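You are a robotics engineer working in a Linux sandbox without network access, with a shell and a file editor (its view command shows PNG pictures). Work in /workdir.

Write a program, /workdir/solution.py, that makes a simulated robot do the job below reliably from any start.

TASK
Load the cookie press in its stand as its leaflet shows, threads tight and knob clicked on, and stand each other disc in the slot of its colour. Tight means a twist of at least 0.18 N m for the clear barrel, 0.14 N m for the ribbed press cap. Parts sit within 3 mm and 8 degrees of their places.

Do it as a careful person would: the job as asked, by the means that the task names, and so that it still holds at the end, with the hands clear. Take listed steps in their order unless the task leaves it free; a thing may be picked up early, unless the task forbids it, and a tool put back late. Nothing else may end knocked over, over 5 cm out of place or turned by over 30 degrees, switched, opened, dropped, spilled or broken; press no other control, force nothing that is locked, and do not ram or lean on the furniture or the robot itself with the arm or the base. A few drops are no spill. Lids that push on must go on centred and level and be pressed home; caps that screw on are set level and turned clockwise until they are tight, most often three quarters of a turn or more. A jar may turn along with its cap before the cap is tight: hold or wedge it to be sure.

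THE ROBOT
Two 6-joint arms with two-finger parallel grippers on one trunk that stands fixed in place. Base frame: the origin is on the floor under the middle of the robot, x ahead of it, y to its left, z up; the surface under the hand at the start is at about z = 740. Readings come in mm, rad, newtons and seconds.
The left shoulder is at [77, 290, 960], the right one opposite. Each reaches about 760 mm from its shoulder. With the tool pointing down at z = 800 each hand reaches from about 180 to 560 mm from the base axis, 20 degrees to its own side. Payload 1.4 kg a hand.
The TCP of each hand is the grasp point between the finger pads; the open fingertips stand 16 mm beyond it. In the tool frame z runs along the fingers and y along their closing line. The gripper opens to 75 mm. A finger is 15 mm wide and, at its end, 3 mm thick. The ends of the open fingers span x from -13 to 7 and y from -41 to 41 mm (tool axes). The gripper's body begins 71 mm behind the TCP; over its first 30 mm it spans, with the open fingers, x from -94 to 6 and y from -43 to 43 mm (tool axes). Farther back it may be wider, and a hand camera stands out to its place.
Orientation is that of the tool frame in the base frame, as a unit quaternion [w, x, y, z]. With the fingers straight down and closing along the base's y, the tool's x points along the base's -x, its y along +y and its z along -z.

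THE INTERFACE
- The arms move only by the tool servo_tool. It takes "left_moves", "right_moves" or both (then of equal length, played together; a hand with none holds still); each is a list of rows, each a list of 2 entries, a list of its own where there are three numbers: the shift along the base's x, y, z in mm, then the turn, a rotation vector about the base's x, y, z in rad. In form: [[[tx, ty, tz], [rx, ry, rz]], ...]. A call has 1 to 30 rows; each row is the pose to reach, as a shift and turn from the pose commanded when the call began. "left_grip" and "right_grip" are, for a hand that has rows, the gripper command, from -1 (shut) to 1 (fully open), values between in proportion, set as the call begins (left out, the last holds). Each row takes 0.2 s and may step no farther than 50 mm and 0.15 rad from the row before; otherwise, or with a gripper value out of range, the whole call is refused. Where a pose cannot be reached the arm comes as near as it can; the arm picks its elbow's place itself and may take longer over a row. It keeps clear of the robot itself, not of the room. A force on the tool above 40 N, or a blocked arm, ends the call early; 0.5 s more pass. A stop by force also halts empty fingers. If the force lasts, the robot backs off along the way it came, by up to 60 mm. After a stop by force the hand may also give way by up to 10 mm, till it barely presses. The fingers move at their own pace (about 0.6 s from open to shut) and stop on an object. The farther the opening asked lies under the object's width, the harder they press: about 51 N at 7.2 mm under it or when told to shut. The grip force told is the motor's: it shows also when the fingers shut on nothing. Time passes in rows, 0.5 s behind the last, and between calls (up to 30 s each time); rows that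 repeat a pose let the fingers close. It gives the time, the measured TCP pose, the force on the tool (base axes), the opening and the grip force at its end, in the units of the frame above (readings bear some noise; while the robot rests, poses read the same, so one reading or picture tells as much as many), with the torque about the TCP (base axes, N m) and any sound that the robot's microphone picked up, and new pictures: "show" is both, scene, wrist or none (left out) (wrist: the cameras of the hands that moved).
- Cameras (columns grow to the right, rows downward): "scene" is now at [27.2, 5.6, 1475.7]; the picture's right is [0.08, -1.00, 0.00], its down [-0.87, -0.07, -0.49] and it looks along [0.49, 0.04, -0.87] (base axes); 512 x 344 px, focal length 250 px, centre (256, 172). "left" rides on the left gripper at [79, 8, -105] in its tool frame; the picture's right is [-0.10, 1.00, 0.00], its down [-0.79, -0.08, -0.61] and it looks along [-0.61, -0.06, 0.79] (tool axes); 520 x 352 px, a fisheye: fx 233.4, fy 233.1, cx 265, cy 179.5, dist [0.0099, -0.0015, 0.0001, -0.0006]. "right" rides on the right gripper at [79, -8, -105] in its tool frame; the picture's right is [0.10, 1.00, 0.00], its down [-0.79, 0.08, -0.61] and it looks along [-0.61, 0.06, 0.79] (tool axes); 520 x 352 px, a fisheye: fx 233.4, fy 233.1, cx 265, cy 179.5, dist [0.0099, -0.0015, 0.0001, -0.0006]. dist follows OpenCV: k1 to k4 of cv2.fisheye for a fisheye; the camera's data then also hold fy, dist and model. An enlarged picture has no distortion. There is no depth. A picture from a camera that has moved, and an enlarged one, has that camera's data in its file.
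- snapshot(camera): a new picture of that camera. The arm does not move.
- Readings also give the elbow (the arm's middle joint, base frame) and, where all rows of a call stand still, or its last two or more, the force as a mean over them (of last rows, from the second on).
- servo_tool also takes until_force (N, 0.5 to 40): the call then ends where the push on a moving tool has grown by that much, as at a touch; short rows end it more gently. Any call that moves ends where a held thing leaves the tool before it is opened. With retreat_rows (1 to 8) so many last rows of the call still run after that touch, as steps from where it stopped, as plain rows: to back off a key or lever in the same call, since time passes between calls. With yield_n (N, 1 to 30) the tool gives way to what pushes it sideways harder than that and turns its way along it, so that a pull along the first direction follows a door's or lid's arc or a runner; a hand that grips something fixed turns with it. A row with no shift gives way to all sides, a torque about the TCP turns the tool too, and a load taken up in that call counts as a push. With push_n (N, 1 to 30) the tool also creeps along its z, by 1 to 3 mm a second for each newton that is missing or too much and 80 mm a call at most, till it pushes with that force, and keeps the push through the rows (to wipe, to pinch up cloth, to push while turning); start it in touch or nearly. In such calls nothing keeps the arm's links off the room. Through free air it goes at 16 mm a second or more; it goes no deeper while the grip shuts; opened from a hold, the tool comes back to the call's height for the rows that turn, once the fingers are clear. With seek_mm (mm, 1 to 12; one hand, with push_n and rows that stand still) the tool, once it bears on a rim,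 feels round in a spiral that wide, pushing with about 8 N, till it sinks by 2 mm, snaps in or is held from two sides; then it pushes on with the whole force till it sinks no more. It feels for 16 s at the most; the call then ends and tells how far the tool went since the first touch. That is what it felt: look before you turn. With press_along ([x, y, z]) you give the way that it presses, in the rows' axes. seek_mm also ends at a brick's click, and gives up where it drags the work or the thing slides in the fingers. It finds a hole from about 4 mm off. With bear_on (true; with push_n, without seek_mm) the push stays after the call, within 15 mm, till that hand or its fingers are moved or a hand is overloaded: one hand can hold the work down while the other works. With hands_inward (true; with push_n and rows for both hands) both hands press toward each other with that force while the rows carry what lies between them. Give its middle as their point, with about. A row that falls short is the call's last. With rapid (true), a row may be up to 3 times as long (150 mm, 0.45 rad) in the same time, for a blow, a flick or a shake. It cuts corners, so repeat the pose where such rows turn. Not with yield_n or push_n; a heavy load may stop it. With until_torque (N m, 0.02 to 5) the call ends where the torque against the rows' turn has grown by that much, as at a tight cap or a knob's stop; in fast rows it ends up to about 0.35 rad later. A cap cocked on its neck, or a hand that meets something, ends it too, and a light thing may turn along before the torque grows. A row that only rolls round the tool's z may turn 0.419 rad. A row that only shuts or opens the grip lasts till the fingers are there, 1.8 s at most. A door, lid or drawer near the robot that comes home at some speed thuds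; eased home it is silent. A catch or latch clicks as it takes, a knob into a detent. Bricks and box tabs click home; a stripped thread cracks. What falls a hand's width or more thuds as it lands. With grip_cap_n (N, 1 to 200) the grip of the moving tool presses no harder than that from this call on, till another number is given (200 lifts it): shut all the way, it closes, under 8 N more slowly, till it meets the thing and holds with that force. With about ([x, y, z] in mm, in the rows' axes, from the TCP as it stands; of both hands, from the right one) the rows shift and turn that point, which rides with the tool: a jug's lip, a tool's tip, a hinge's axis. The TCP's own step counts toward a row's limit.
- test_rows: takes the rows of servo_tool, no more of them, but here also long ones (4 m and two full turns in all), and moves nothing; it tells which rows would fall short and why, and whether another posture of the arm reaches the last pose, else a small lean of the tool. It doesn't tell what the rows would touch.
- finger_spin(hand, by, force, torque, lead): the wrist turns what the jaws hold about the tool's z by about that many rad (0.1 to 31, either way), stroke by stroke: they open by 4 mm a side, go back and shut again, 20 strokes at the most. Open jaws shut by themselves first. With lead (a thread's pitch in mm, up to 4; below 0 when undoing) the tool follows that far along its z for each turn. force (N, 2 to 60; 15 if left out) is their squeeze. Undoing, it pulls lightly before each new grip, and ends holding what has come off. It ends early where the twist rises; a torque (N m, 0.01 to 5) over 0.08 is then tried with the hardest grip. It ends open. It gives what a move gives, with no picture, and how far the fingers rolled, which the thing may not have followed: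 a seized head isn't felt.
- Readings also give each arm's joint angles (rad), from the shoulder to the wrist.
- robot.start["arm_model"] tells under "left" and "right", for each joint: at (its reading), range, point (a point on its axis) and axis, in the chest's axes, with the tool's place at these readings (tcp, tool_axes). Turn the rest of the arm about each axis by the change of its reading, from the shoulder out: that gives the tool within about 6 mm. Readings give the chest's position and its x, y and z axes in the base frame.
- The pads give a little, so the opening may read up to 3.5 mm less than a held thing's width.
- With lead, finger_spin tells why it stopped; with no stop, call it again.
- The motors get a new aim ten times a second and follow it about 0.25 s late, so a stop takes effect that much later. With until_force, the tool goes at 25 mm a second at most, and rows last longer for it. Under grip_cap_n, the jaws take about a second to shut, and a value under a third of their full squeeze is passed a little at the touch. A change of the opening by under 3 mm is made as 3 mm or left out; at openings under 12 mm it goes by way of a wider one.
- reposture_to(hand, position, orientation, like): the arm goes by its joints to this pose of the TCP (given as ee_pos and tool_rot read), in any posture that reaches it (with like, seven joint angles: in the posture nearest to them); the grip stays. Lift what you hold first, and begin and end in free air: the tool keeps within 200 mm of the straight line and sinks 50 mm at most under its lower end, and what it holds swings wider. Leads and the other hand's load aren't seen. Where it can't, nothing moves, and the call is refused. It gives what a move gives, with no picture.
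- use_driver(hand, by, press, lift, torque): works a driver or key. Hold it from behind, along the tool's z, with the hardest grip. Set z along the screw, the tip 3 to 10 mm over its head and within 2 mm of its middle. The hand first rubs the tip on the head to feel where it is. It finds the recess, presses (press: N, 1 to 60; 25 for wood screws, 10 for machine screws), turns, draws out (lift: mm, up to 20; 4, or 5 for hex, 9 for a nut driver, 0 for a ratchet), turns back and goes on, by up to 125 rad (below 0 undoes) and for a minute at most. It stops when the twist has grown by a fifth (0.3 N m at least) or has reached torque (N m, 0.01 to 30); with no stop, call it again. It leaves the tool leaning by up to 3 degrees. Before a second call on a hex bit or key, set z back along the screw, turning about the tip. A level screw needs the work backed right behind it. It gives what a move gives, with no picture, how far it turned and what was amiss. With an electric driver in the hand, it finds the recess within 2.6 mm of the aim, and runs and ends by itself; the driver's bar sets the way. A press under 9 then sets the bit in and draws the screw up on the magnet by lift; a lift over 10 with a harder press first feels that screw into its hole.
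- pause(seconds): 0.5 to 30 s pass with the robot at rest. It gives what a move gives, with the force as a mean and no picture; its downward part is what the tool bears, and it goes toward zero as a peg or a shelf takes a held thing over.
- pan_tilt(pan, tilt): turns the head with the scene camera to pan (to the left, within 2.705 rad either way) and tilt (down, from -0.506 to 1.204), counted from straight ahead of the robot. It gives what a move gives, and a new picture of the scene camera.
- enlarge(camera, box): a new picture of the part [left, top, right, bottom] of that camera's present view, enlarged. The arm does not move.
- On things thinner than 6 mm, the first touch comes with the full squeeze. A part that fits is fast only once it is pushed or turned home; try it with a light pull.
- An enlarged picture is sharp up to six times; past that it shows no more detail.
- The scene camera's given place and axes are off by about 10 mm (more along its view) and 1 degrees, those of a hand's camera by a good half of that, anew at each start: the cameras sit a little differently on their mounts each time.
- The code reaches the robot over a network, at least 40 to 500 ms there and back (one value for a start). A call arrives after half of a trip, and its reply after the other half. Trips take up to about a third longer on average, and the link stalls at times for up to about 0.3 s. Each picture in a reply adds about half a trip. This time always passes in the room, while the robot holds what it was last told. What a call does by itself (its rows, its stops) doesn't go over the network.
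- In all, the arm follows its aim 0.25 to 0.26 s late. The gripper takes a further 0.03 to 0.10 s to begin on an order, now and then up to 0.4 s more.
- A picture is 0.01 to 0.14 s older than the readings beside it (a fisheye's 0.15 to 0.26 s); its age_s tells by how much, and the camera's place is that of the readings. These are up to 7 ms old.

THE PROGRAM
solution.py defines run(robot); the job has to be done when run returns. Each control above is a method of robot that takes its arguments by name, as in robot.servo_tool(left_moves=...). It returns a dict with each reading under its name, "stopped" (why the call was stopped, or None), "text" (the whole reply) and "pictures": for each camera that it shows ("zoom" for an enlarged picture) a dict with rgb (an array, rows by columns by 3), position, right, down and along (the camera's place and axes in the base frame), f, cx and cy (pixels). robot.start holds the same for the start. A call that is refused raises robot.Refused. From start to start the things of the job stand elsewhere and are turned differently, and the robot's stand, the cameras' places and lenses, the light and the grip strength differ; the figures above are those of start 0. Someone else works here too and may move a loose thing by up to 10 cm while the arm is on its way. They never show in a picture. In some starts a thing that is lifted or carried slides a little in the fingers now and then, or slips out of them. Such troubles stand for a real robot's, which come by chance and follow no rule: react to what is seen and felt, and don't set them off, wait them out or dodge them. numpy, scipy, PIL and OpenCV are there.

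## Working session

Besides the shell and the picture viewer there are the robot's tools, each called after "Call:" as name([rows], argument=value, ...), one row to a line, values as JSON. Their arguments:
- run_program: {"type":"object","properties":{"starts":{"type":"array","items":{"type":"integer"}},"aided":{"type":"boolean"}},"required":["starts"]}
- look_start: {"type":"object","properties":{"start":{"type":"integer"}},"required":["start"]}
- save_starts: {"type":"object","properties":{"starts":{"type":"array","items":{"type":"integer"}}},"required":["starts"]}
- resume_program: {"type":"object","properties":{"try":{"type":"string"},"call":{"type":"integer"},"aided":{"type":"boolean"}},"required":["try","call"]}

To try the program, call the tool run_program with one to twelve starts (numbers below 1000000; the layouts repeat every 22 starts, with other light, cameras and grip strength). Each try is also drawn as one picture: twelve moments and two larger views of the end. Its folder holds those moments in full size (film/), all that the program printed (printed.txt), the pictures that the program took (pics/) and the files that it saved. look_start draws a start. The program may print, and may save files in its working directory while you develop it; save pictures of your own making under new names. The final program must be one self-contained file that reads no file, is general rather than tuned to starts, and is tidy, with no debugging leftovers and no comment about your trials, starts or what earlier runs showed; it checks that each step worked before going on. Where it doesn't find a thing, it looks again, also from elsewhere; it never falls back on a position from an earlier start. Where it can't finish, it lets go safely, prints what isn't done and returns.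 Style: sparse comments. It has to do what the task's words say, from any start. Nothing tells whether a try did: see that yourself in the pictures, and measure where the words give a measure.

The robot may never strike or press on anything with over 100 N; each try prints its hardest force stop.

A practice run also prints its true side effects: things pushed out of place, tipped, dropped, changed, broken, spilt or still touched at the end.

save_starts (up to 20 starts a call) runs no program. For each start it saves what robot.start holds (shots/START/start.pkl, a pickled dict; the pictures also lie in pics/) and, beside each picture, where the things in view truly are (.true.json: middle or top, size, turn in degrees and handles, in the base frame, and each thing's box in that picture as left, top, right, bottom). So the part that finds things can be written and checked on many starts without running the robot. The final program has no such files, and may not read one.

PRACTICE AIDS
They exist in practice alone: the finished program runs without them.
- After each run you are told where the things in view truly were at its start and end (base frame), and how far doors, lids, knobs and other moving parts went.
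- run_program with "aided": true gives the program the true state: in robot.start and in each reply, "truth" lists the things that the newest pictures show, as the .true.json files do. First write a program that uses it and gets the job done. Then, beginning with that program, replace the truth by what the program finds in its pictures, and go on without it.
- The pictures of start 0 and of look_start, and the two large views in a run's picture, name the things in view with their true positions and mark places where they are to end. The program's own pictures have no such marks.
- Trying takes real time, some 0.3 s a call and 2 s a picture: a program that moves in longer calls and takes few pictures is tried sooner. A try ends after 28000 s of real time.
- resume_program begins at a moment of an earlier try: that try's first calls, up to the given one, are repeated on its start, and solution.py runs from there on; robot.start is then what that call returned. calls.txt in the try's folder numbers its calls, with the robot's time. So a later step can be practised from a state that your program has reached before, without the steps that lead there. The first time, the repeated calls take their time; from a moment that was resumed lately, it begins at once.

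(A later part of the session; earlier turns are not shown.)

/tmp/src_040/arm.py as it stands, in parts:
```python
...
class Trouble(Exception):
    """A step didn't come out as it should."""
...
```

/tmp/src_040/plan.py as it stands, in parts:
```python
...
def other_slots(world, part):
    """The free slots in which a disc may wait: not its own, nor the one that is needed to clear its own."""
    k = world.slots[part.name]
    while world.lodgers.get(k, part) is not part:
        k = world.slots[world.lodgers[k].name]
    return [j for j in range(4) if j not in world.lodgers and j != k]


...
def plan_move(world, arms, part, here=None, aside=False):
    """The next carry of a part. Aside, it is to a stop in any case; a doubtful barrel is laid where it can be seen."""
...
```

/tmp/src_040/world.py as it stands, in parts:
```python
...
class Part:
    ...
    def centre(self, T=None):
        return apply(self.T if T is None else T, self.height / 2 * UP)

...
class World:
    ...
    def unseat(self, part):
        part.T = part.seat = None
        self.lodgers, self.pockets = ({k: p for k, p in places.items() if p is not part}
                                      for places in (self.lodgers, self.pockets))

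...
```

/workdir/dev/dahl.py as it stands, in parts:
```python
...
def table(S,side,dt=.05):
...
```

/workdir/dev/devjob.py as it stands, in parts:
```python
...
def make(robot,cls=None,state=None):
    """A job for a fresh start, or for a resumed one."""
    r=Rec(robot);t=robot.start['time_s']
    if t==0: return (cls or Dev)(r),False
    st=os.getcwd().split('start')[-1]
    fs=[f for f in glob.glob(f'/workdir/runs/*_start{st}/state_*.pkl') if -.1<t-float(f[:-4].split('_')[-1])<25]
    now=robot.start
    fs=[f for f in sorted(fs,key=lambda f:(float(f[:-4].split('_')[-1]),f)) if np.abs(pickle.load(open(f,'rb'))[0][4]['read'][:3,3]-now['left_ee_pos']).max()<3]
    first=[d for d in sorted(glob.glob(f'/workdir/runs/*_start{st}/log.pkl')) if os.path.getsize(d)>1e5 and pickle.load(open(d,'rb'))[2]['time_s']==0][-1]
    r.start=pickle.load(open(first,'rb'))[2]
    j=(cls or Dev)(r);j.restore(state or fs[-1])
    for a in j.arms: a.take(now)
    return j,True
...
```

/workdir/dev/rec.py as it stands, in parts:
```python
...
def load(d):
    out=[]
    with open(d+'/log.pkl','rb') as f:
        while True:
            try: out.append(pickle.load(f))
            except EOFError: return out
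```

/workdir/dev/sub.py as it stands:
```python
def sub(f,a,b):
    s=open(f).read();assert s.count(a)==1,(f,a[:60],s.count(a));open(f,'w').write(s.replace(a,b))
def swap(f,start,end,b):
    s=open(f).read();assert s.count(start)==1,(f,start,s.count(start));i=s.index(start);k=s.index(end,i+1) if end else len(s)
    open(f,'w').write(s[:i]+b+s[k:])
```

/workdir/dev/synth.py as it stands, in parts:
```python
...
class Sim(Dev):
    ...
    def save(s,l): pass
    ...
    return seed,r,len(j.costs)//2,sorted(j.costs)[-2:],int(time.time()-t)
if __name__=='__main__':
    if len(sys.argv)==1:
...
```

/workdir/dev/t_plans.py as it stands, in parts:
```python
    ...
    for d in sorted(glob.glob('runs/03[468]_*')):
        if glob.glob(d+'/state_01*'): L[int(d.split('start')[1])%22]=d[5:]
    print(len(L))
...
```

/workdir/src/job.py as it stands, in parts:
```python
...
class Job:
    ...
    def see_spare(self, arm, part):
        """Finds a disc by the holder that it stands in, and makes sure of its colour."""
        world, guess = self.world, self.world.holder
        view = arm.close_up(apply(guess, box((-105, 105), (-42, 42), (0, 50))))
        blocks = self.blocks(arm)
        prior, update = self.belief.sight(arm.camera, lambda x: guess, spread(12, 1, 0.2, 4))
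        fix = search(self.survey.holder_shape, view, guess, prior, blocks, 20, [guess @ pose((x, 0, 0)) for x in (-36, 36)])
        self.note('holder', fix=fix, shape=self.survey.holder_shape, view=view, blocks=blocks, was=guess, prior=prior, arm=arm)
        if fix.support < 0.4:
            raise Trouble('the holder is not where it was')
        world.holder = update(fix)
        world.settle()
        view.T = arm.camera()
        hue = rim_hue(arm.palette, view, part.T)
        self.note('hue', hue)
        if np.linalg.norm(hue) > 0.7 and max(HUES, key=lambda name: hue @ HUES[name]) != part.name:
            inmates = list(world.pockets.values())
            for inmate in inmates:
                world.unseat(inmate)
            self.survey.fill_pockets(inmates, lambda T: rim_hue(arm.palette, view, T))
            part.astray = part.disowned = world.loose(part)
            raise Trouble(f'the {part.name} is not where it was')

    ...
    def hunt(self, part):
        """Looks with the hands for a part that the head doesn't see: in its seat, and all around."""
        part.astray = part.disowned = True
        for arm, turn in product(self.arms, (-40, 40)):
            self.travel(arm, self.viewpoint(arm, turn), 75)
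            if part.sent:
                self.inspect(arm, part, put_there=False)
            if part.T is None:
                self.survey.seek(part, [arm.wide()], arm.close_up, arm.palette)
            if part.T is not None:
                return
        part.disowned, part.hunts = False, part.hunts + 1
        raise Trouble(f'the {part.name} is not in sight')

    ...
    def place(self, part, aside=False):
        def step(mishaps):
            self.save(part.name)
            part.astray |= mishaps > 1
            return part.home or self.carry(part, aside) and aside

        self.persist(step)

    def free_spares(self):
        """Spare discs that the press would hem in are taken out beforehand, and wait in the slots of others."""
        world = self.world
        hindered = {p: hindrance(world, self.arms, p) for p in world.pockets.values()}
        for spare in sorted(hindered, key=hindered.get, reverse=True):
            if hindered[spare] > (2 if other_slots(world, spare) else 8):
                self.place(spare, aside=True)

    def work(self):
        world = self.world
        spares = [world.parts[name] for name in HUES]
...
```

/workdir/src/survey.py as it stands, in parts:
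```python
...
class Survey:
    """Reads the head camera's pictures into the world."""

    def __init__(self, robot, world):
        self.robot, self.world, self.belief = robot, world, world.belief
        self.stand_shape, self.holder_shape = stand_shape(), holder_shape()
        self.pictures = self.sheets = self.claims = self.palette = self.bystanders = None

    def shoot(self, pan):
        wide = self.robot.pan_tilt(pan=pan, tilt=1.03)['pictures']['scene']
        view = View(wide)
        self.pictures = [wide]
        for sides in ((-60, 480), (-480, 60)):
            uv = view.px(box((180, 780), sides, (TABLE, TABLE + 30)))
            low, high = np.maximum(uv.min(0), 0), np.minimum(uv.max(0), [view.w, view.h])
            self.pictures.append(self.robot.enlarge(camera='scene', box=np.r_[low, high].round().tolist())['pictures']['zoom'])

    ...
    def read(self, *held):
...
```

```bash
cd /workdir && . dev/env; cat dev/rec.py | head -60; ls dev; cat > dev/t_first.py <<'E'
"""First survey of every logged start, against the truth; optionally with changed colours."""
import sys,os
os.environ['OMP_NUM_THREADS']='1'
from devjob import *
from rec import load
from multiprocessing import Pool
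cv2.setNumThreads(1)
AUG=float(sys.argv[1]) if len(sys.argv)>1 else 0
def one(d):
    try: log=load(d)
    except Exception as e: return None
    if log[0][2]['time_s']!=0: return None
    i=[k for k,l in enumerate(log) if l[0]=='pan_tilt']
    if not i or 'truth' not in log[i[0]][2]: return None
    i=i[0];rng=np.random.default_rng(int(d.split('start')[-1])+int(AUG*1000))
    gain=np.exp(AUG*(rng.uniform(-.25,.2)+rng.uniform(-.06,.06,3)));blur=AUG*rng.uniform(0,.7);grain=AUG*rng.uniform(0,4)
    def aug(p):
        if not AUG: return p
        a=cv2.GaussianBlur(p['rgb'].astype(np.float32),(0,0),blur+.01)*gain+rng.normal(0,grain,p['rgb'].shape)
        return dict(p,rgb=a.clip(0,255).astype(np.uint8))
    class R: start=log[0][2];n=0;time=0
    j=Job(R);S=j.survey
    S.pictures=[aug(p) for p in [log[i][2]['pictures']['scene']]+[log[i+a][2]['pictures']['zoom'] for a in (1,2)]]
    try: ok=S.read()
    except Exception as e: return d[-12:],'CRASH',repr(e)
    if not ok: return d[-12:],'no stand'
    tr={t['name']:t for a in range(3) for t in log[i+a][2].get('truth',[])}
    off={}
    for p in j.world.parts.values():
        t=[v for k,v in tr.items() if k.endswith(p.name)]
        if p.T is None: off[p.name]=None
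        elif t: off[p.name]=p.centre()[:2]-np.array(t[0].get('middle',t[0].get('top')))[:2]
    m=np.median([v for v in off.values() if v is not None],0)
    bad={k:None if v is None else (v-m).round().tolist() for k,v in off.items() if v is None or np.linalg.norm(v-m)>17}
    T=j.world.table.reshape(-1,2)
    return d[-12:],len(off),bad,'table',T.min(0).round().tolist(),T.max(0).round().tolist(),'leaflet' in j.world.fixtures,j.world.slots, gain.round(2).tolist()
if __name__=='__main__':
    ds={}
    for d in sorted(glob.glob('/workdir/runs/0[234]*')):
        if int(d.split('/')[-1][:3])>=24 and os.path.exists(d+'/log.pkl') and os.path.exists(d+'/state_018_'+'x') is False and glob.glob(d+'/state_01*'): ds[d.split('start')[-1]]=d
    with Pool(2) as p:
        for r in p.imap(one,ds.values()):
            if r: print(*r,flush=True)
E
timeout 560 python3 dev/t_first.py > /tmp/first0.txt 2>&1; wc -l /tmp/first0.txt; head -3 /tmp/first0.txt
```

```text
import pickle,os
class Rec:
    """Wraps the robot and stores every call and reply."""
    def __init__(s,robot):
        s._r=robot;s.start=robot.start;s.Refused=robot.Refused;s.n=0;s.time=robot.start['time_s'];s.tag=None
        s._f=open('log.pkl','wb');pickle.dump(('start',{},robot.start,None),s._f);s._f.flush()
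    def __getattr__(s,name):
        f=getattr(s._r,name)
        def call(**kw):
            s.n+=1;r=f(**kw);s.time=r.get('time_s',s.time)
            pickle.dump((name,kw,r,s.tag),s._f);s._f.flush();s.tag=None
            return r
        return call
def load(d):
    out=[]
    with open(d+'/log.pkl','rb') as f:
        while True:
            try: out.append(pickle.load(f))
            except EOFError: return out
__pycache__
b1.py
b2.py
b3.py
backlash.py
brief.py
build.py
bundle.py
dahl.py
devjob.py
env
err.py
events.py
fing.py
fric.py
fric2.py
joints.py
kin0.py
lagfit.py
layouts.py
mont.py
pl0.py
reach.py
rec.py
rect.py
refit.py
slides.py
sol_drop.py
sol_main.py
sol_slip.py
standfit.py
stiff.py
sub.py
sv0.py
sv1.py
sv2.py
sv3.py
sv4.py
synth.py
t_absent.py
t_astray.py
t_astray3.py
t_astray_set.py
t_body.py
t_fallplan.py
t_fingers.py
t_load.py
t_map.py
t_one.py
t_plans.py
t_pocket.py
t_rim.py
t_seek.py
t_seek2.py
t_tone.py
t_x.py
t_zooms.py
tr.py
truth.py
truth_0.json
truth_1.json
truth_10.json
truth_11.json
truth_12.json
truth_13.json
truth_14.json
truth_15.json
truth_16.json
truth_17.json
truth_18.json
truth_19.json
truth_2.json
truth_20.json
truth_21.json
truth_3.json
truth_4.json
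truth_5.json
truth_6.json
truth_7.json
truth_8.json
truth_9.json
tw.py
x0.py
x1.py
21 /tmp/first0.txt
multiprocessing.pool.RemoteTraceback: 
"""
Traceback (most recent call last):
```

```bash
cd /workdir && . dev/env; tail -22 /tmp/first0.txt | head -12; python3 - <<'E'
from rec import load
l=load('/workdir/runs/041_start121');i=[k for k,x in enumerate(l) if x[0]=='pan_tilt'][0];print(l[i][2]['truth'][:2],[t.get('name') for t in l[i][2]['truth']])
E
```

```text
multiprocessing.pool.RemoteTraceback: 
"""
Traceback (most recent call last):
  File "/workdir/dev/t_first.py", line 32, in one
    elif t: off[p.name]=p.centre()[:2]-np.array(t[0].get('middle',t[0].get('top')))[:2]
                                       ~~~~~~~~~~~~~~~~~~~~~~~~~~~~~~~~~~~~~~~~~~~~^^^^
IndexError: too many indices for array: array is 0-dimensional, but 1 were indexed
"""

[{'name': 'slate press stand', 'centre': [400.0, -14.0, 755.0], 'size': [280.0, 96.0, 30.0], 'yaw': -135.0, 'tilt': 0, 'foot_top_z': [740.0, 770.0]}, {'name': 'nozzle ring', 'centre': [571.0, 244.0, 750.0], 'size': [57.0, 65.0, 21.0], 'yaw': 99.0, 'tilt': 0, 'foot_top_z': [740.0, 761.0]}] ['slate press stand', 'nozzle ring', 'tree disc', 'chilled dough log', 'press piston', 'heart disc', 'fish disc', 'clear barrel', 'ribbed press cap', 'black palm knob', 'purple lead', 'blue lead', 'dough coaster', 'purple flat plug', 'blue round plug', 'disc rest']
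```

```bash
cd /workdir && . dev/env; python3 - <<'E'
from sub import sub
sub('dev/t_first.py',"np.array(t[0].get('middle',t[0].get('top')))[:2]","np.array(t[0]['centre'])[:2]")
E
timeout 570 python3 dev/t_first.py > /tmp/first0.txt 2>&1; wc -l /tmp/first0.txt; head -3 /tmp/first0.txt; grep -v " 11 {} " /tmp/first0.txt | cut -c1-200; cut -d' ' -f4-9 /tmp/first0.txt | tr -d '[],' | awk '{print $2,$3,$4,$5}' | python3 -c "
import sys,numpy as np
a=[]
for l in sys.stdin:
    try: a.append([float(x) for x in l.split()])
    except: pass
a=np.array([x for x in a if len(x)==4]);print(np.percentile(a,[0,5,50,95,100],axis=0))"
```

```text
79 /tmp/first0.txt
s/024_start0 11 {} table [256.0, -423.0] [911.0, 900.0] True {'star disc': np.int64(0), 'heart disc': np.int64(1), 'fish disc': np.int64(2), 'shell disc': np.int64(3)} [1.0, 1.0, 1.0]
/024_start10 11 {} table [198.0, -352.0] [826.0, 900.0] True {'star disc': np.int64(0), 'heart disc': np.int64(1), 'fish disc': np.int64(2), 'shell disc': np.int64(3)} [1.0, 1.0, 1.0]
/024_start11 11 {} table [271.0, -443.0] [908.0, 900.0] True {'star disc': np.int64(0), 'heart disc': np.int64(1), 'fish disc': np.int64(2), 'shell disc': np.int64(3)} [1.0, 1.0, 1.0]
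[[ 133.  -546.   747.   899. ]
 [ 186.5 -514.3  796.5  900. ]
 [ 245.  -411.   866.   900. ]
 [ 314.8 -290.3  947.6  900. ]
 [ 366.  -231.  1014.   900. ]]
```

```bash
cd /workdir && . dev/env; timeout 575 python3 dev/t_first.py 1 > /tmp/first1.txt 2>&1; wc -l /tmp/first1.txt; grep -v " 11 {} " /tmp/first1.txt | sed 's/{.star.*}//' | cut -c1-220; grep -v "0), 'heart disc': np.int64(1), 'fish disc': np.int64(2)" /tmp/first1.txt | cut -c1-260; grep -c False /tmp/first1.txt
```

```text
79 /tmp/first1.txt
038_start111 11 {'dough log': [203.0, 484.0], 'star disc': None, 'heart disc': None, 'fish disc': None, 'shell disc': None} table [370.0, -515.0] [1007.0, 683.0] True  [1.17, 1.14, 1.17]
0
```

```bash
cd /workdir && . dev/env; cat > /tmp/q4.py <<'E'
from devjob import *
from rec import load
import pickle
rows=[]
ds={}
for d in sorted(glob.glob('/workdir/runs/0[234]*')):
    if int(d.split('/')[-1][:3])>=24 and glob.glob(d+'/state_01*'): ds[d.split('start')[-1]]=d
for k,d in ds.items():
    st=pickle.load(open(sorted(glob.glob(d+'/state_01*'))[0],'rb'))[0]
    P=st[3].get('palette')
    if P is None: continue
    c=lambda t:(np.exp([t[0]+t[2],t[2],t[1]+t[2]])-8).round()
    rows.append((c(P.table)[1],k,c(P.table),c(P.grey),(P.grey-P.table).round(2)))
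rows.sort(key=lambda r:r[0])
for r in rows[:4]+rows[-8:]: print(*r[1:])
E
python3 /tmp/q4.py
```

```text
38 [ 136.  100.   63.] [ 157.  149.  133.] [-0.24  0.31  0.37]
40 [ 145.  104.   66.] [ 183.  171.  152.] [-0.25  0.3   0.47]
45 [ 146.  105.   65.] [ 174.  159.  138.] [-0.23  0.3   0.39]
76 [ 151.  105.   65.] [ 184.  168.  143.] [-0.25  0.29  0.44]
29 [ 203.  153.  101.] [ 231.  223.  201.] [-0.23  0.29  0.36]
100 [ 207.  154.   99.] [ 228.  217.  193.] [-0.24  0.3   0.33]
86 [ 208.  155.  102.] [ 234.  221.  200.] [-0.23  0.29  0.34]
77 [ 208.  158.  104.] [ 246.  239.  218.] [-0.24  0.31  0.4 ]
39 [ 228.  160.  100.] [ 249.  244.  214.] [-0.32  0.32  0.4 ]
78 [ 223.  160.  103.] [ 248.  242.  215.] [-0.29  0.3   0.4 ]
108 [ 225.  161.  104.] [ 249.  236.  204.] [-0.27  0.27  0.36]
111 [ 228.  174.  113.] [ 248.  246.  226.] [-0.25  0.32  0.33]
```

```bash
cd /workdir && . dev/env; cat > /tmp/q5.py <<'E'
from devjob import *
from rec import load
for run,gains in (('038_start111',(1.04,1.08,1.12,1.16)),('038_start108',(1.08,1.16)),('024_start38 025_start38 026_start38',(.8,.65))):
  d=[g for r in run.split() for g in glob.glob('/workdir/runs/'+r)][0];log=load(d);i=[k for k,l in enumerate(log) if l[0]=='pan_tilt'][0]
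  for g in gains:
    class R: start=log[0][2];n=0;time=0
    j=Job(R);S=j.survey
    S.pictures=[dict(p,rgb=(p['rgb']*g).clip(0,255).astype(np.uint8)) for p in [log[i][2]['pictures']['scene']]+[log[i+a][2]['pictures']['zoom'] for a in (1,2)]]
    ok=S.read();print(d[-8:],g,ok,(S.palette.grey-S.palette.table).round(2),j.world.holder is not None,{p.name:p.T is not None and p.centre()[:2].round().tolist() for p in j.world.parts.values() if p.T is None or p.name=='dough log'})
E
python3 /tmp/q5.py
```

```text
start111 1.04 True [-0.25  0.35  0.31] True {'dough log': [445.0, -285.0]}
start111 1.08 True [-0.24  0.38  0.29] True {'dough log': [446.0, -286.0]}
start111 1.12 True [-0.23  0.39  0.26] True {'dough log': [609.0, -16.0]}
start111 1.16 True [-0.21  0.41  0.23] False {'dough log': False, 'star disc': False, 'heart disc': False, 'fish disc': False, 'shell disc': False}
start108 1.08 True [-0.3   0.29  0.35] True {'dough log': [416.0, -267.0]}
start108 1.16 True [-0.27  0.36  0.29] True {'dough log': [416.0, -266.0]}
_start38 0.8 True [-0.24  0.3   0.37] True {'dough log': [316.0, -285.0]}
_start38 0.65 True [-0.24  0.3   0.36] True {'dough log': [316.0, -285.0]}
```

```bash
cd /workdir && . dev/env; cat dev/sol_slip.py; grep -n "INJECT" runs/041_start114/notes.txt runs/041_start119/notes.txt runs/041_start118/notes.txt runs/041_start120/notes.txt | cut -c1-140; tail -42 runs/041_start114/notes.txt | cut -c1-150 | head -24; ls runs/041_start114 runs/041_start114/film | head -50 | tr '\n' ' '
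```

```text
import sys;sys.path[:0]=['/workdir/src','/workdir/dev']
from devjob import *
SETS=[['nozzle ring','piston','star disc'],['tree disc','dough log','palm knob'],['clear barrel','press cap','shell disc'],['piston','palm knob','heart disc'],['dough log','fish disc','shell disc']]
class Slip(Dev):
    def travel(s,arm,goal,opening=None):
        if arm.load and arm.load[0].name in s.drops and goal.ndim==2:
            name=arm.load[0].name;s.drops.remove(name);f=min(s.rng.uniform(0,1.15),1)
            for o in s.arms:
                if o is not arm: s.park(o)
            arm.aim();stops=route(arm,arm.joints(goal)[0],arm.width,s.world.obstacles(arm.load[0]),arm.load)
            fine=[q for a,b in zip([arm.q]+stops,stops) for q in np.linspace(a,b,int(np.abs(b-a).max()/0.03)+2)[1:]]
            k=int(f*(len(fine)-1));arm.parked=False;arm.swing(fine[k%6:k+1:6],hold=1)
            arm.follow(fine[k:k+6:2],grip=min(arm.width+14,75),hold=2,free=False);arm.grip(0);s.note('INJECT drop',name,f,arm.tool()[:3,3])
            raise Trouble('injected')
        super().travel(arm,goal,opening)
def run(robot):
    j,resumed=make(robot,Slip);n=int(os.getcwd().split('start')[-1])
    if not resumed: j.rng=np.random.default_rng(n);j.drops=list(SETS[n%5])
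    try:
        if not resumed: j.start()
        j.work()
        j.note('DONE')
    except Exception as e:
        j.note('CRASH',repr(e));print(traceback.format_exc()[-600:] if not isinstance(e,Trouble) else e);j.give_up()
runs/041_start114/notes.txt:60:104   158 INJECT drop shell disc 0.84 [435.6, 78.9, 842.0]
runs/041_start114/notes.txt:123:217   381 INJECT drop dough log 0.16 [592.7, -168.1, 901.1]
runs/041_start114/notes.txt:277:449   802 INJECT drop fish disc 0.50 [473.8, 75.0, 857.2]
runs/041_start119/notes.txt:86:158   285 INJECT drop dough log 1 [401.7, -19.0, 950.4]
runs/041_start119/notes.txt:190:327   579 INJECT drop fish disc 0.84 [514.9, 108.4, 843.4]
runs/041_start119/notes.txt:241:408   704 INJECT drop shell disc 0.94 [520.3, 143.5, 844.0]
runs/041_start118/notes.txt:118:198   348 INJECT drop piston 1 [409.0, -112.9, 966.3]
runs/041_start118/notes.txt:155:265   486 INJECT drop palm knob 1 [408.8, -112.8, 957.2]
runs/041_start120/notes.txt:11: 30    63 INJECT drop nozzle ring 0.98 [415.2, 127.5, 829.1]
runs/041_start120/notes.txt:109:203   371 INJECT drop piston 0.07 [300.3, -175.0, 903.9]
runs/041_start120/notes.txt:227:412   771 INJECT drop star disc 0.29 [439.8, 20.3, 869.2]
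487   862 stand sup 0.77/75 [1.5 -0.4 0.6|-0.1 -0.2 0.0]
487   862 seated fish disc sup 0.10/3 [-0.1 0.1 -0.4|-1.3 0.1 -0.3]
492   873 stand sup 0.76/61 [0.2 1.2 1.1|0.2 -0.0 -0.1]
492   873 seated fish disc sup 0.08/4 [0.0 0.0 1.2|0.3 -0.0 -0.6]
496   877 stand sup 0.78/84 [-0.7 0.5 -0.4|0.1 0.2 0.0]
496   877 seated fish disc sup 0.11/7 [0.5 0.1 1.2|0.4 -0.0 0.9]
499   877 TROUBLE the fish disc is not in sight
505   888 survey {'fish disc': False}
505   888 == save fish disc
507   896 stand sup 0.78/74 [-1.1 -0.2 -0.9|0.0 0.2 -0.0]
507   896 seated fish disc sup 0.12/4 [-0.3 -0.3 1.3|0.2 -0.0 -0.2]
511   900 stand sup 0.70/69 [1.0 -0.3 0.5|-0.1 -0.1 0.0]
511   900 seated fish disc sup 0.12/4 [0.0 0.2 0.0|0.1 0.0 0.4]
516   911 stand sup 0.68/71 [-0.1 0.8 0.8|0.1 -0.0 -0.1]
516   911 seated fish disc sup 0.07/4 [-0.1 0.2 -0.6|-1.1 0.1 0.1]
520   916 stand sup 0.77/83 [-0.6 0.4 -0.6|0.1 0.2 0.1]
520   916 seated fish disc sup 0.10/6 [-0.2 -0.2 -0.9|-0.2 0.0 0.2]
523   916 TROUBLE the fish disc is not in sight
529   927 survey {'fish disc': False}
529   927 == save fish disc
531   934 stand sup 0.73/69 [-1.4 -0.0 -0.4|0.0 0.2 0.0]
531   934 seated fish disc sup 0.06/2 [-0.2 -0.3 1.2|0.5 -0.1 0.2]
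535   939 stand sup 0.76/74 [0.8 -0.1 0.4|-0.1 -0.1 0.1]
535   939 seated fish disc sup 0.13/4 [-0.1 0.1 -0.4|-1.6 0.2 -0.3]
runs/041_start114: calls.txt film film.png fits fits.pkl log.pkl notes.txt pics printed.txt solution.py state_018_34.1.pkl state_048_80.3.pkl state_067_104.3.pkl state_093_139.2.pkl state_112_166.5.pkl state_138_207.9.pkl state_157_241.5.pkl state_205_355.4.pkl state_224_389.9.pkl state_243_442.3.pkl state_267_481.8.pkl state_291_525.5.pkl state_346_647.0.pkl state_369_683.0.pkl state_393_718.3.pkl state_417_753.4.pkl state_438_783.4.pkl state_457_812.0.pkl state_481_850.2.pkl state_505_888.1.pkl state_529_926.7.pkl state_553_965.0.pkl state_566_987.9.pkl  runs/041_start114/film: 00_0s.png 01_42s.png 02_78s.png 03_130s.png 04_175s.png 05_247s.png 06_360s.png 07_496s.png 08_654s.png 09_811s.png 10_888s.png 11_1008s.png 
```

```bash
cd /workdir && . dev/env; python3 - <<'E'
from rec import load
from PIL import Image
import numpy as np
l=load('/workdir/runs/041_start114')
ims=[]
for k in range(449,482):
    r=l[k][2]
    t=[(x['centre'],x['tilt']) for x in r.get('truth',[]) if x['name']=='fish disc']
    if r.get('pictures'): print(k,l[k][0],list(r['pictures']),t)
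i=[k for k in range(449,482) if l[k][0]=='pan_tilt'][0]
a=[l[i+1][2]['pictures']['zoom']['rgb'],l[i+2][2]['pictures']['zoom']['rgb']]
print([x.shape for x in a])
h=min(x.shape[0] for x in a)
Image.fromarray(np.hstack([x[:h] for x in a])).save('/tmp/a.png')
E
```

```text
452 enlarge ['zoom'] [([130.0, 174.0, 47.0], 180)]
454 pan_tilt ['scene'] [([130.0, 174.0, 47.0], 180)]
455 enlarge ['zoom'] [([130.0, 174.0, 47.0], 180)]
456 enlarge ['zoom'] [([130.0, 174.0, 47.0], 180)]
457 enlarge ['zoom'] [([130.0, 174.0, 47.0], 180)]
459 enlarge ['zoom'] [([130.0, 174.0, 47.0], 180)]
460 snapshot ['left'] [([130.0, 174.0, 47.0], 180)]
461 enlarge ['zoom'] [([130.0, 174.0, 47.0], 180)]
463 enlarge ['zoom'] [([130.0, 174.0, 47.0], 180)]
464 snapshot ['left'] [([130.0, 174.0, 47.0], 180)]
465 enlarge ['zoom'] [([130.0, 174.0, 47.0], 180)]
468 enlarge ['zoom'] [([130.0, 174.0, 47.0], 180)]
469 snapshot ['right'] []
470 enlarge ['zoom'] []
472 enlarge ['zoom'] []
473 snapshot ['right'] []
474 enlarge ['zoom'] []
475 enlarge ['zoom'] []
478 pan_tilt ['scene'] []
479 enlarge ['zoom'] []
480 enlarge ['zoom'] []
481 enlarge ['zoom'] []
[(344, 512, 3), (344, 512, 3)]
```

View /tmp/a.png

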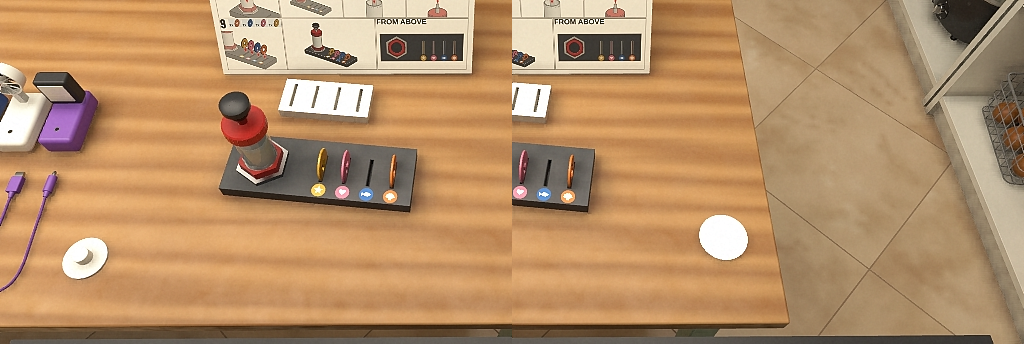

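```bash
cd /workdir && . dev/env; sed -n 236,275p runs/041_start119/notes.txt | cut -c1-170; python3 - <<'E'
from rec import load
from PIL import Image
import numpy as np
l=load('/workdir/runs/041_start119')
for k in range(408,425):
    r=l[k][2]
    t=[(x['centre'],x['tilt']) for x in r.get('truth',[]) if x['name']=='shell disc']
    if r.get('pictures'): print(k,l[k][0],list(r['pictures']),t)
E
ls runs/041_start119/fits | grep "^4[12]"
```

```text
398   686 plan shell disc left faces 0 0.84 0.03 None None
400   691 holder sup 0.84/101 [0.4 0.6 -0.4|0.0 -0.1 -0.2]
400   691 hue [1.8, 0.4]
403   696 at grasp [0.5 -0.5 1.2|-0.1 -0.4 -0.2]
404   698 gripped 2.40 19.30 [0.6 -0.6 1.5|-0.1 -0.4 -0.2]
408   704 INJECT drop shell disc 0.94 [520.3, 143.5, 844.0]
408   704 TROUBLE injected
411   707 stand sup 0.52/41 [-0.0 0.1 0.3|-0.0 -0.0 0.0]
411   707 stand sup 0.59/47 [-0.1 0.2 0.4|-0.0 -0.1 0.1]
411   707 seated shell disc sup 0.17/9 [0.0 0.2 -0.6|-1.5 1.1 0.4]
416   713 survey {}
416   713 == save shell disc
416   713 plan shell disc left faces 0 1.39 0.03 None None
419   725 holder sup 0.90/111 [-0.3 -0.6 0.4|-0.1 -0.0 0.4]
419   725 hue [-0.3, 0.0]
422   729 at grasp [-0.5 -0.4 -0.4|0.1 -0.1 -0.1]
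423   731 gripped 0.00 0.00 [-0.2 -0.6 -0.3|0.1 -0.2 -0.1]
424   732 TROUBLE the fingers missed the shell disc
429   741 survey {}
429   741 == save shell disc
429   741 plan shell disc left faces 0 5.38 0.03 None None
432   752 holder sup 0.90/110 [-0.2 -0.4 0.0|-0.0 0.1 0.0]
432   752 hue [-0.3, 0.0]
435   756 at grasp [-0.7 -0.1 0.1|-0.1 -0.4 0.0]
436   758 gripped 0.30 0.00 [-1.7 0.4 -1.2|0.0 -0.1 -0.0]
437   760 TROUBLE the fingers missed the shell disc
442   768 survey {}
442   768 == save shell disc
442   768 plan shell disc left faces 0 9.34 0.03 None None
445   779 holder sup 0.88/107 [-0.0 0.3 -0.1|0.0 0.0 -0.1]
445   779 hue [-0.3, 0.0]
453   790 at grasp [-1.1 0.2 -1.1|-0.0 -0.1 -0.0]
454   792 gripped 0.00 42.60 [-1.1 0.1 -1.4|-0.1 -0.2 -0.0]
455   793 TROUBLE the fingers missed the shell disc
460   802 survey {}
460   802 == save shell disc
460   802 plan shell disc left faces 0 13.33 0.03 None None
463   813 holder sup 0.89/109 [0.1 -0.2 0.2|-0.0 -0.1 -0.1]
463   813 hue [-0.3, 0.0]
476   830 at grasp [0.7 -0.0 0.2|-0.1 -0.5 -0.0]
411 enlarge ['zoom'] [([528.0, 120.0, 776.0], 144)]
413 pan_tilt ['scene'] [([528.0, 120.0, 776.0], 144)]
414 enlarge ['zoom'] [([528.0, 120.0, 776.0], 144)]
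415 enlarge ['zoom'] [([528.0, 120.0, 776.0], 144)]
416 enlarge ['zoom'] [([528.0, 120.0, 776.0], 144)]
419 enlarge ['zoom'] [([528.0, 120.0, 776.0], 144)]
411_89_stand.jpg
411_90_stand.jpg
411_91_seated_shell_disc.jpg
419_92_holder.jpg
```

```bash
cd /workdir && . dev/env; python3 - <<'E'
from sub import sub
sub('src/job.py','''        if np.linalg.norm(hue) > 0.7 and max(HUES, key=lambda name: hue @ HUES[name]) != part.name:
''','''        likeliest = max(HUES, key=lambda name: hue @ HUES[name])
        if likeliest != part.name if np.linalg.norm(hue) > 0.7 else part.astray:
''')
sub('src/job.py','''            part.disowned = True
            raise Trouble(f'the fingers missed the {part.name}')
''','''            part.disowned = True
            if part in self.world.pockets.values():
                self.world.unseat(part)
            raise Trouble(f'the fingers missed the {part.name}')
''')
sub('src/job.py','''            if hindered[spare] > (2 if other_slots(world, spare) else 8):
                self.place(spare, aside=True)
''','''            if hindered[spare] > (2 if other_slots(world, spare) else 8):
                self.place(spare, aside=True)
                if spare.astray and spare.seat is None and plan_move(world, self.arms, spare, aside=True).slot is not None:
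                    self.place(spare, aside=True)
''')
E
grep -h " hue " runs/03[468]*/notes.txt runs/041*/notes.txt | sed 's/.*hue//' | tr -d '[],' | awk '{print sqrt($1*$1+$2*$2)}' | sort -n | head -20 | tr '\n' ' '; grep -h " hue " runs/03[468]*/notes.txt runs/041*/notes.txt | wc -l; sed -n 52,66p runs/041_start113/notes.txt | cut -c1-260; cat solution.py | head -3
```

```text
0.223607 0.3 0.3 0.3 0.3 0.3 0.509902 0.6 0.608276 0.608276 0.632456 0.632456 0.67082 0.67082 0.7 0.707107 0.707107 0.707107 0.707107 0.707107 166
 83   141 survey {'clear barrel': [528, 273, 764, 90], 'dough log': [486, -219, 765, 0], 'piston': [340, 93, 779, 0], 'press cap': [314, -21, 748, 0], 'palm knob': [379, -168, 754, 0], 'heart disc': [576, 144, 742, 0]}
 83   141 == save heart disc
 85   150 leaning 0.61 0.66 4
 85   150 heart disc sup 0.61/56 [0.2 -1.7 -1.9|0.2 0.5 -0.1]
 85   150 plan heart disc left above 32 6.42 2.17 None [[0.0, 406.3], [0.0, 377.8], [1.0, 758.0]]
 87   156 leaning 0.51 0.61 1
 87   156 heart disc sup 0.51/38 [-0.9 -1.4 -0.1|0.2 0.1 -0.1]
 89   158 heart disc sup 0.47/34 [0.1 -0.4 -0.0|0.2 0.2 0.0]
 95   167 touched [1.5, 0.5, 2.3] [-7.3, 1.9, 2.8]
 98   169 heart disc sup 0.55/39 [-0.8 -0.3 0.2|0.2 0.2 -0.0]
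 99   172 touched [3.3, -0.6, 2.1] [-3.2, 1.6, 4.5]
102   174 heart disc sup 0.55/41 [-1.1 0.8 -0.2|0.3 0.2 0.0]
107   181 touched [2.5, 0.4, 2.1] [-2.3, -0.4, 3.7]
110   184 heart disc sup 0.58/42 [-0.8 0.0 -0.2|0.2 0.1 -0.0]
117   194 touched [1.3, 0.3, 2.0] [-5.4, 0.6, 3.7]
import sys;sys.path[:0]=['/workdir/src','/workdir/dev']
from devjob import *
SETS=[['nozzle ring','piston','star disc'],['tree disc','dough log','palm knob'],['clear barrel','press cap','shell disc'],['piston','palm knob','heart disc'],['dough log','fish disc','shell disc']]
```

```bash
cd /workdir && . dev/env; python3 - <<'E'
from sub import sub
sub('src/job.py','''        likeliest = max(HUES, key=lambda name: hue @ HUES[name])
        if likeliest != part.name if np.linalg.norm(hue) > 0.7 else part.astray:
''','''        vivid = np.linalg.norm(hue) > 0.7
        if vivid and max(HUES, key=lambda name: hue @ HUES[name]) != part.name or part.astray and not vivid:
''')
E
cp dev/sol_main.py solution.py; cat solution.py; cp -r src /tmp/src_042
```

```text
import sys;sys.path[:0]=['/workdir/src','/workdir/dev']
from devjob import *
def run(robot):
    j,resumed=make(robot)
    try:
        if not resumed: j.start()
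        j.work()
        j.note('DONE')
    except Exception as e:
        j.note('CRASH',repr(e));print(traceback.format_exc()[-400:] if not isinstance(e,Trouble) else e);j.give_up()
```

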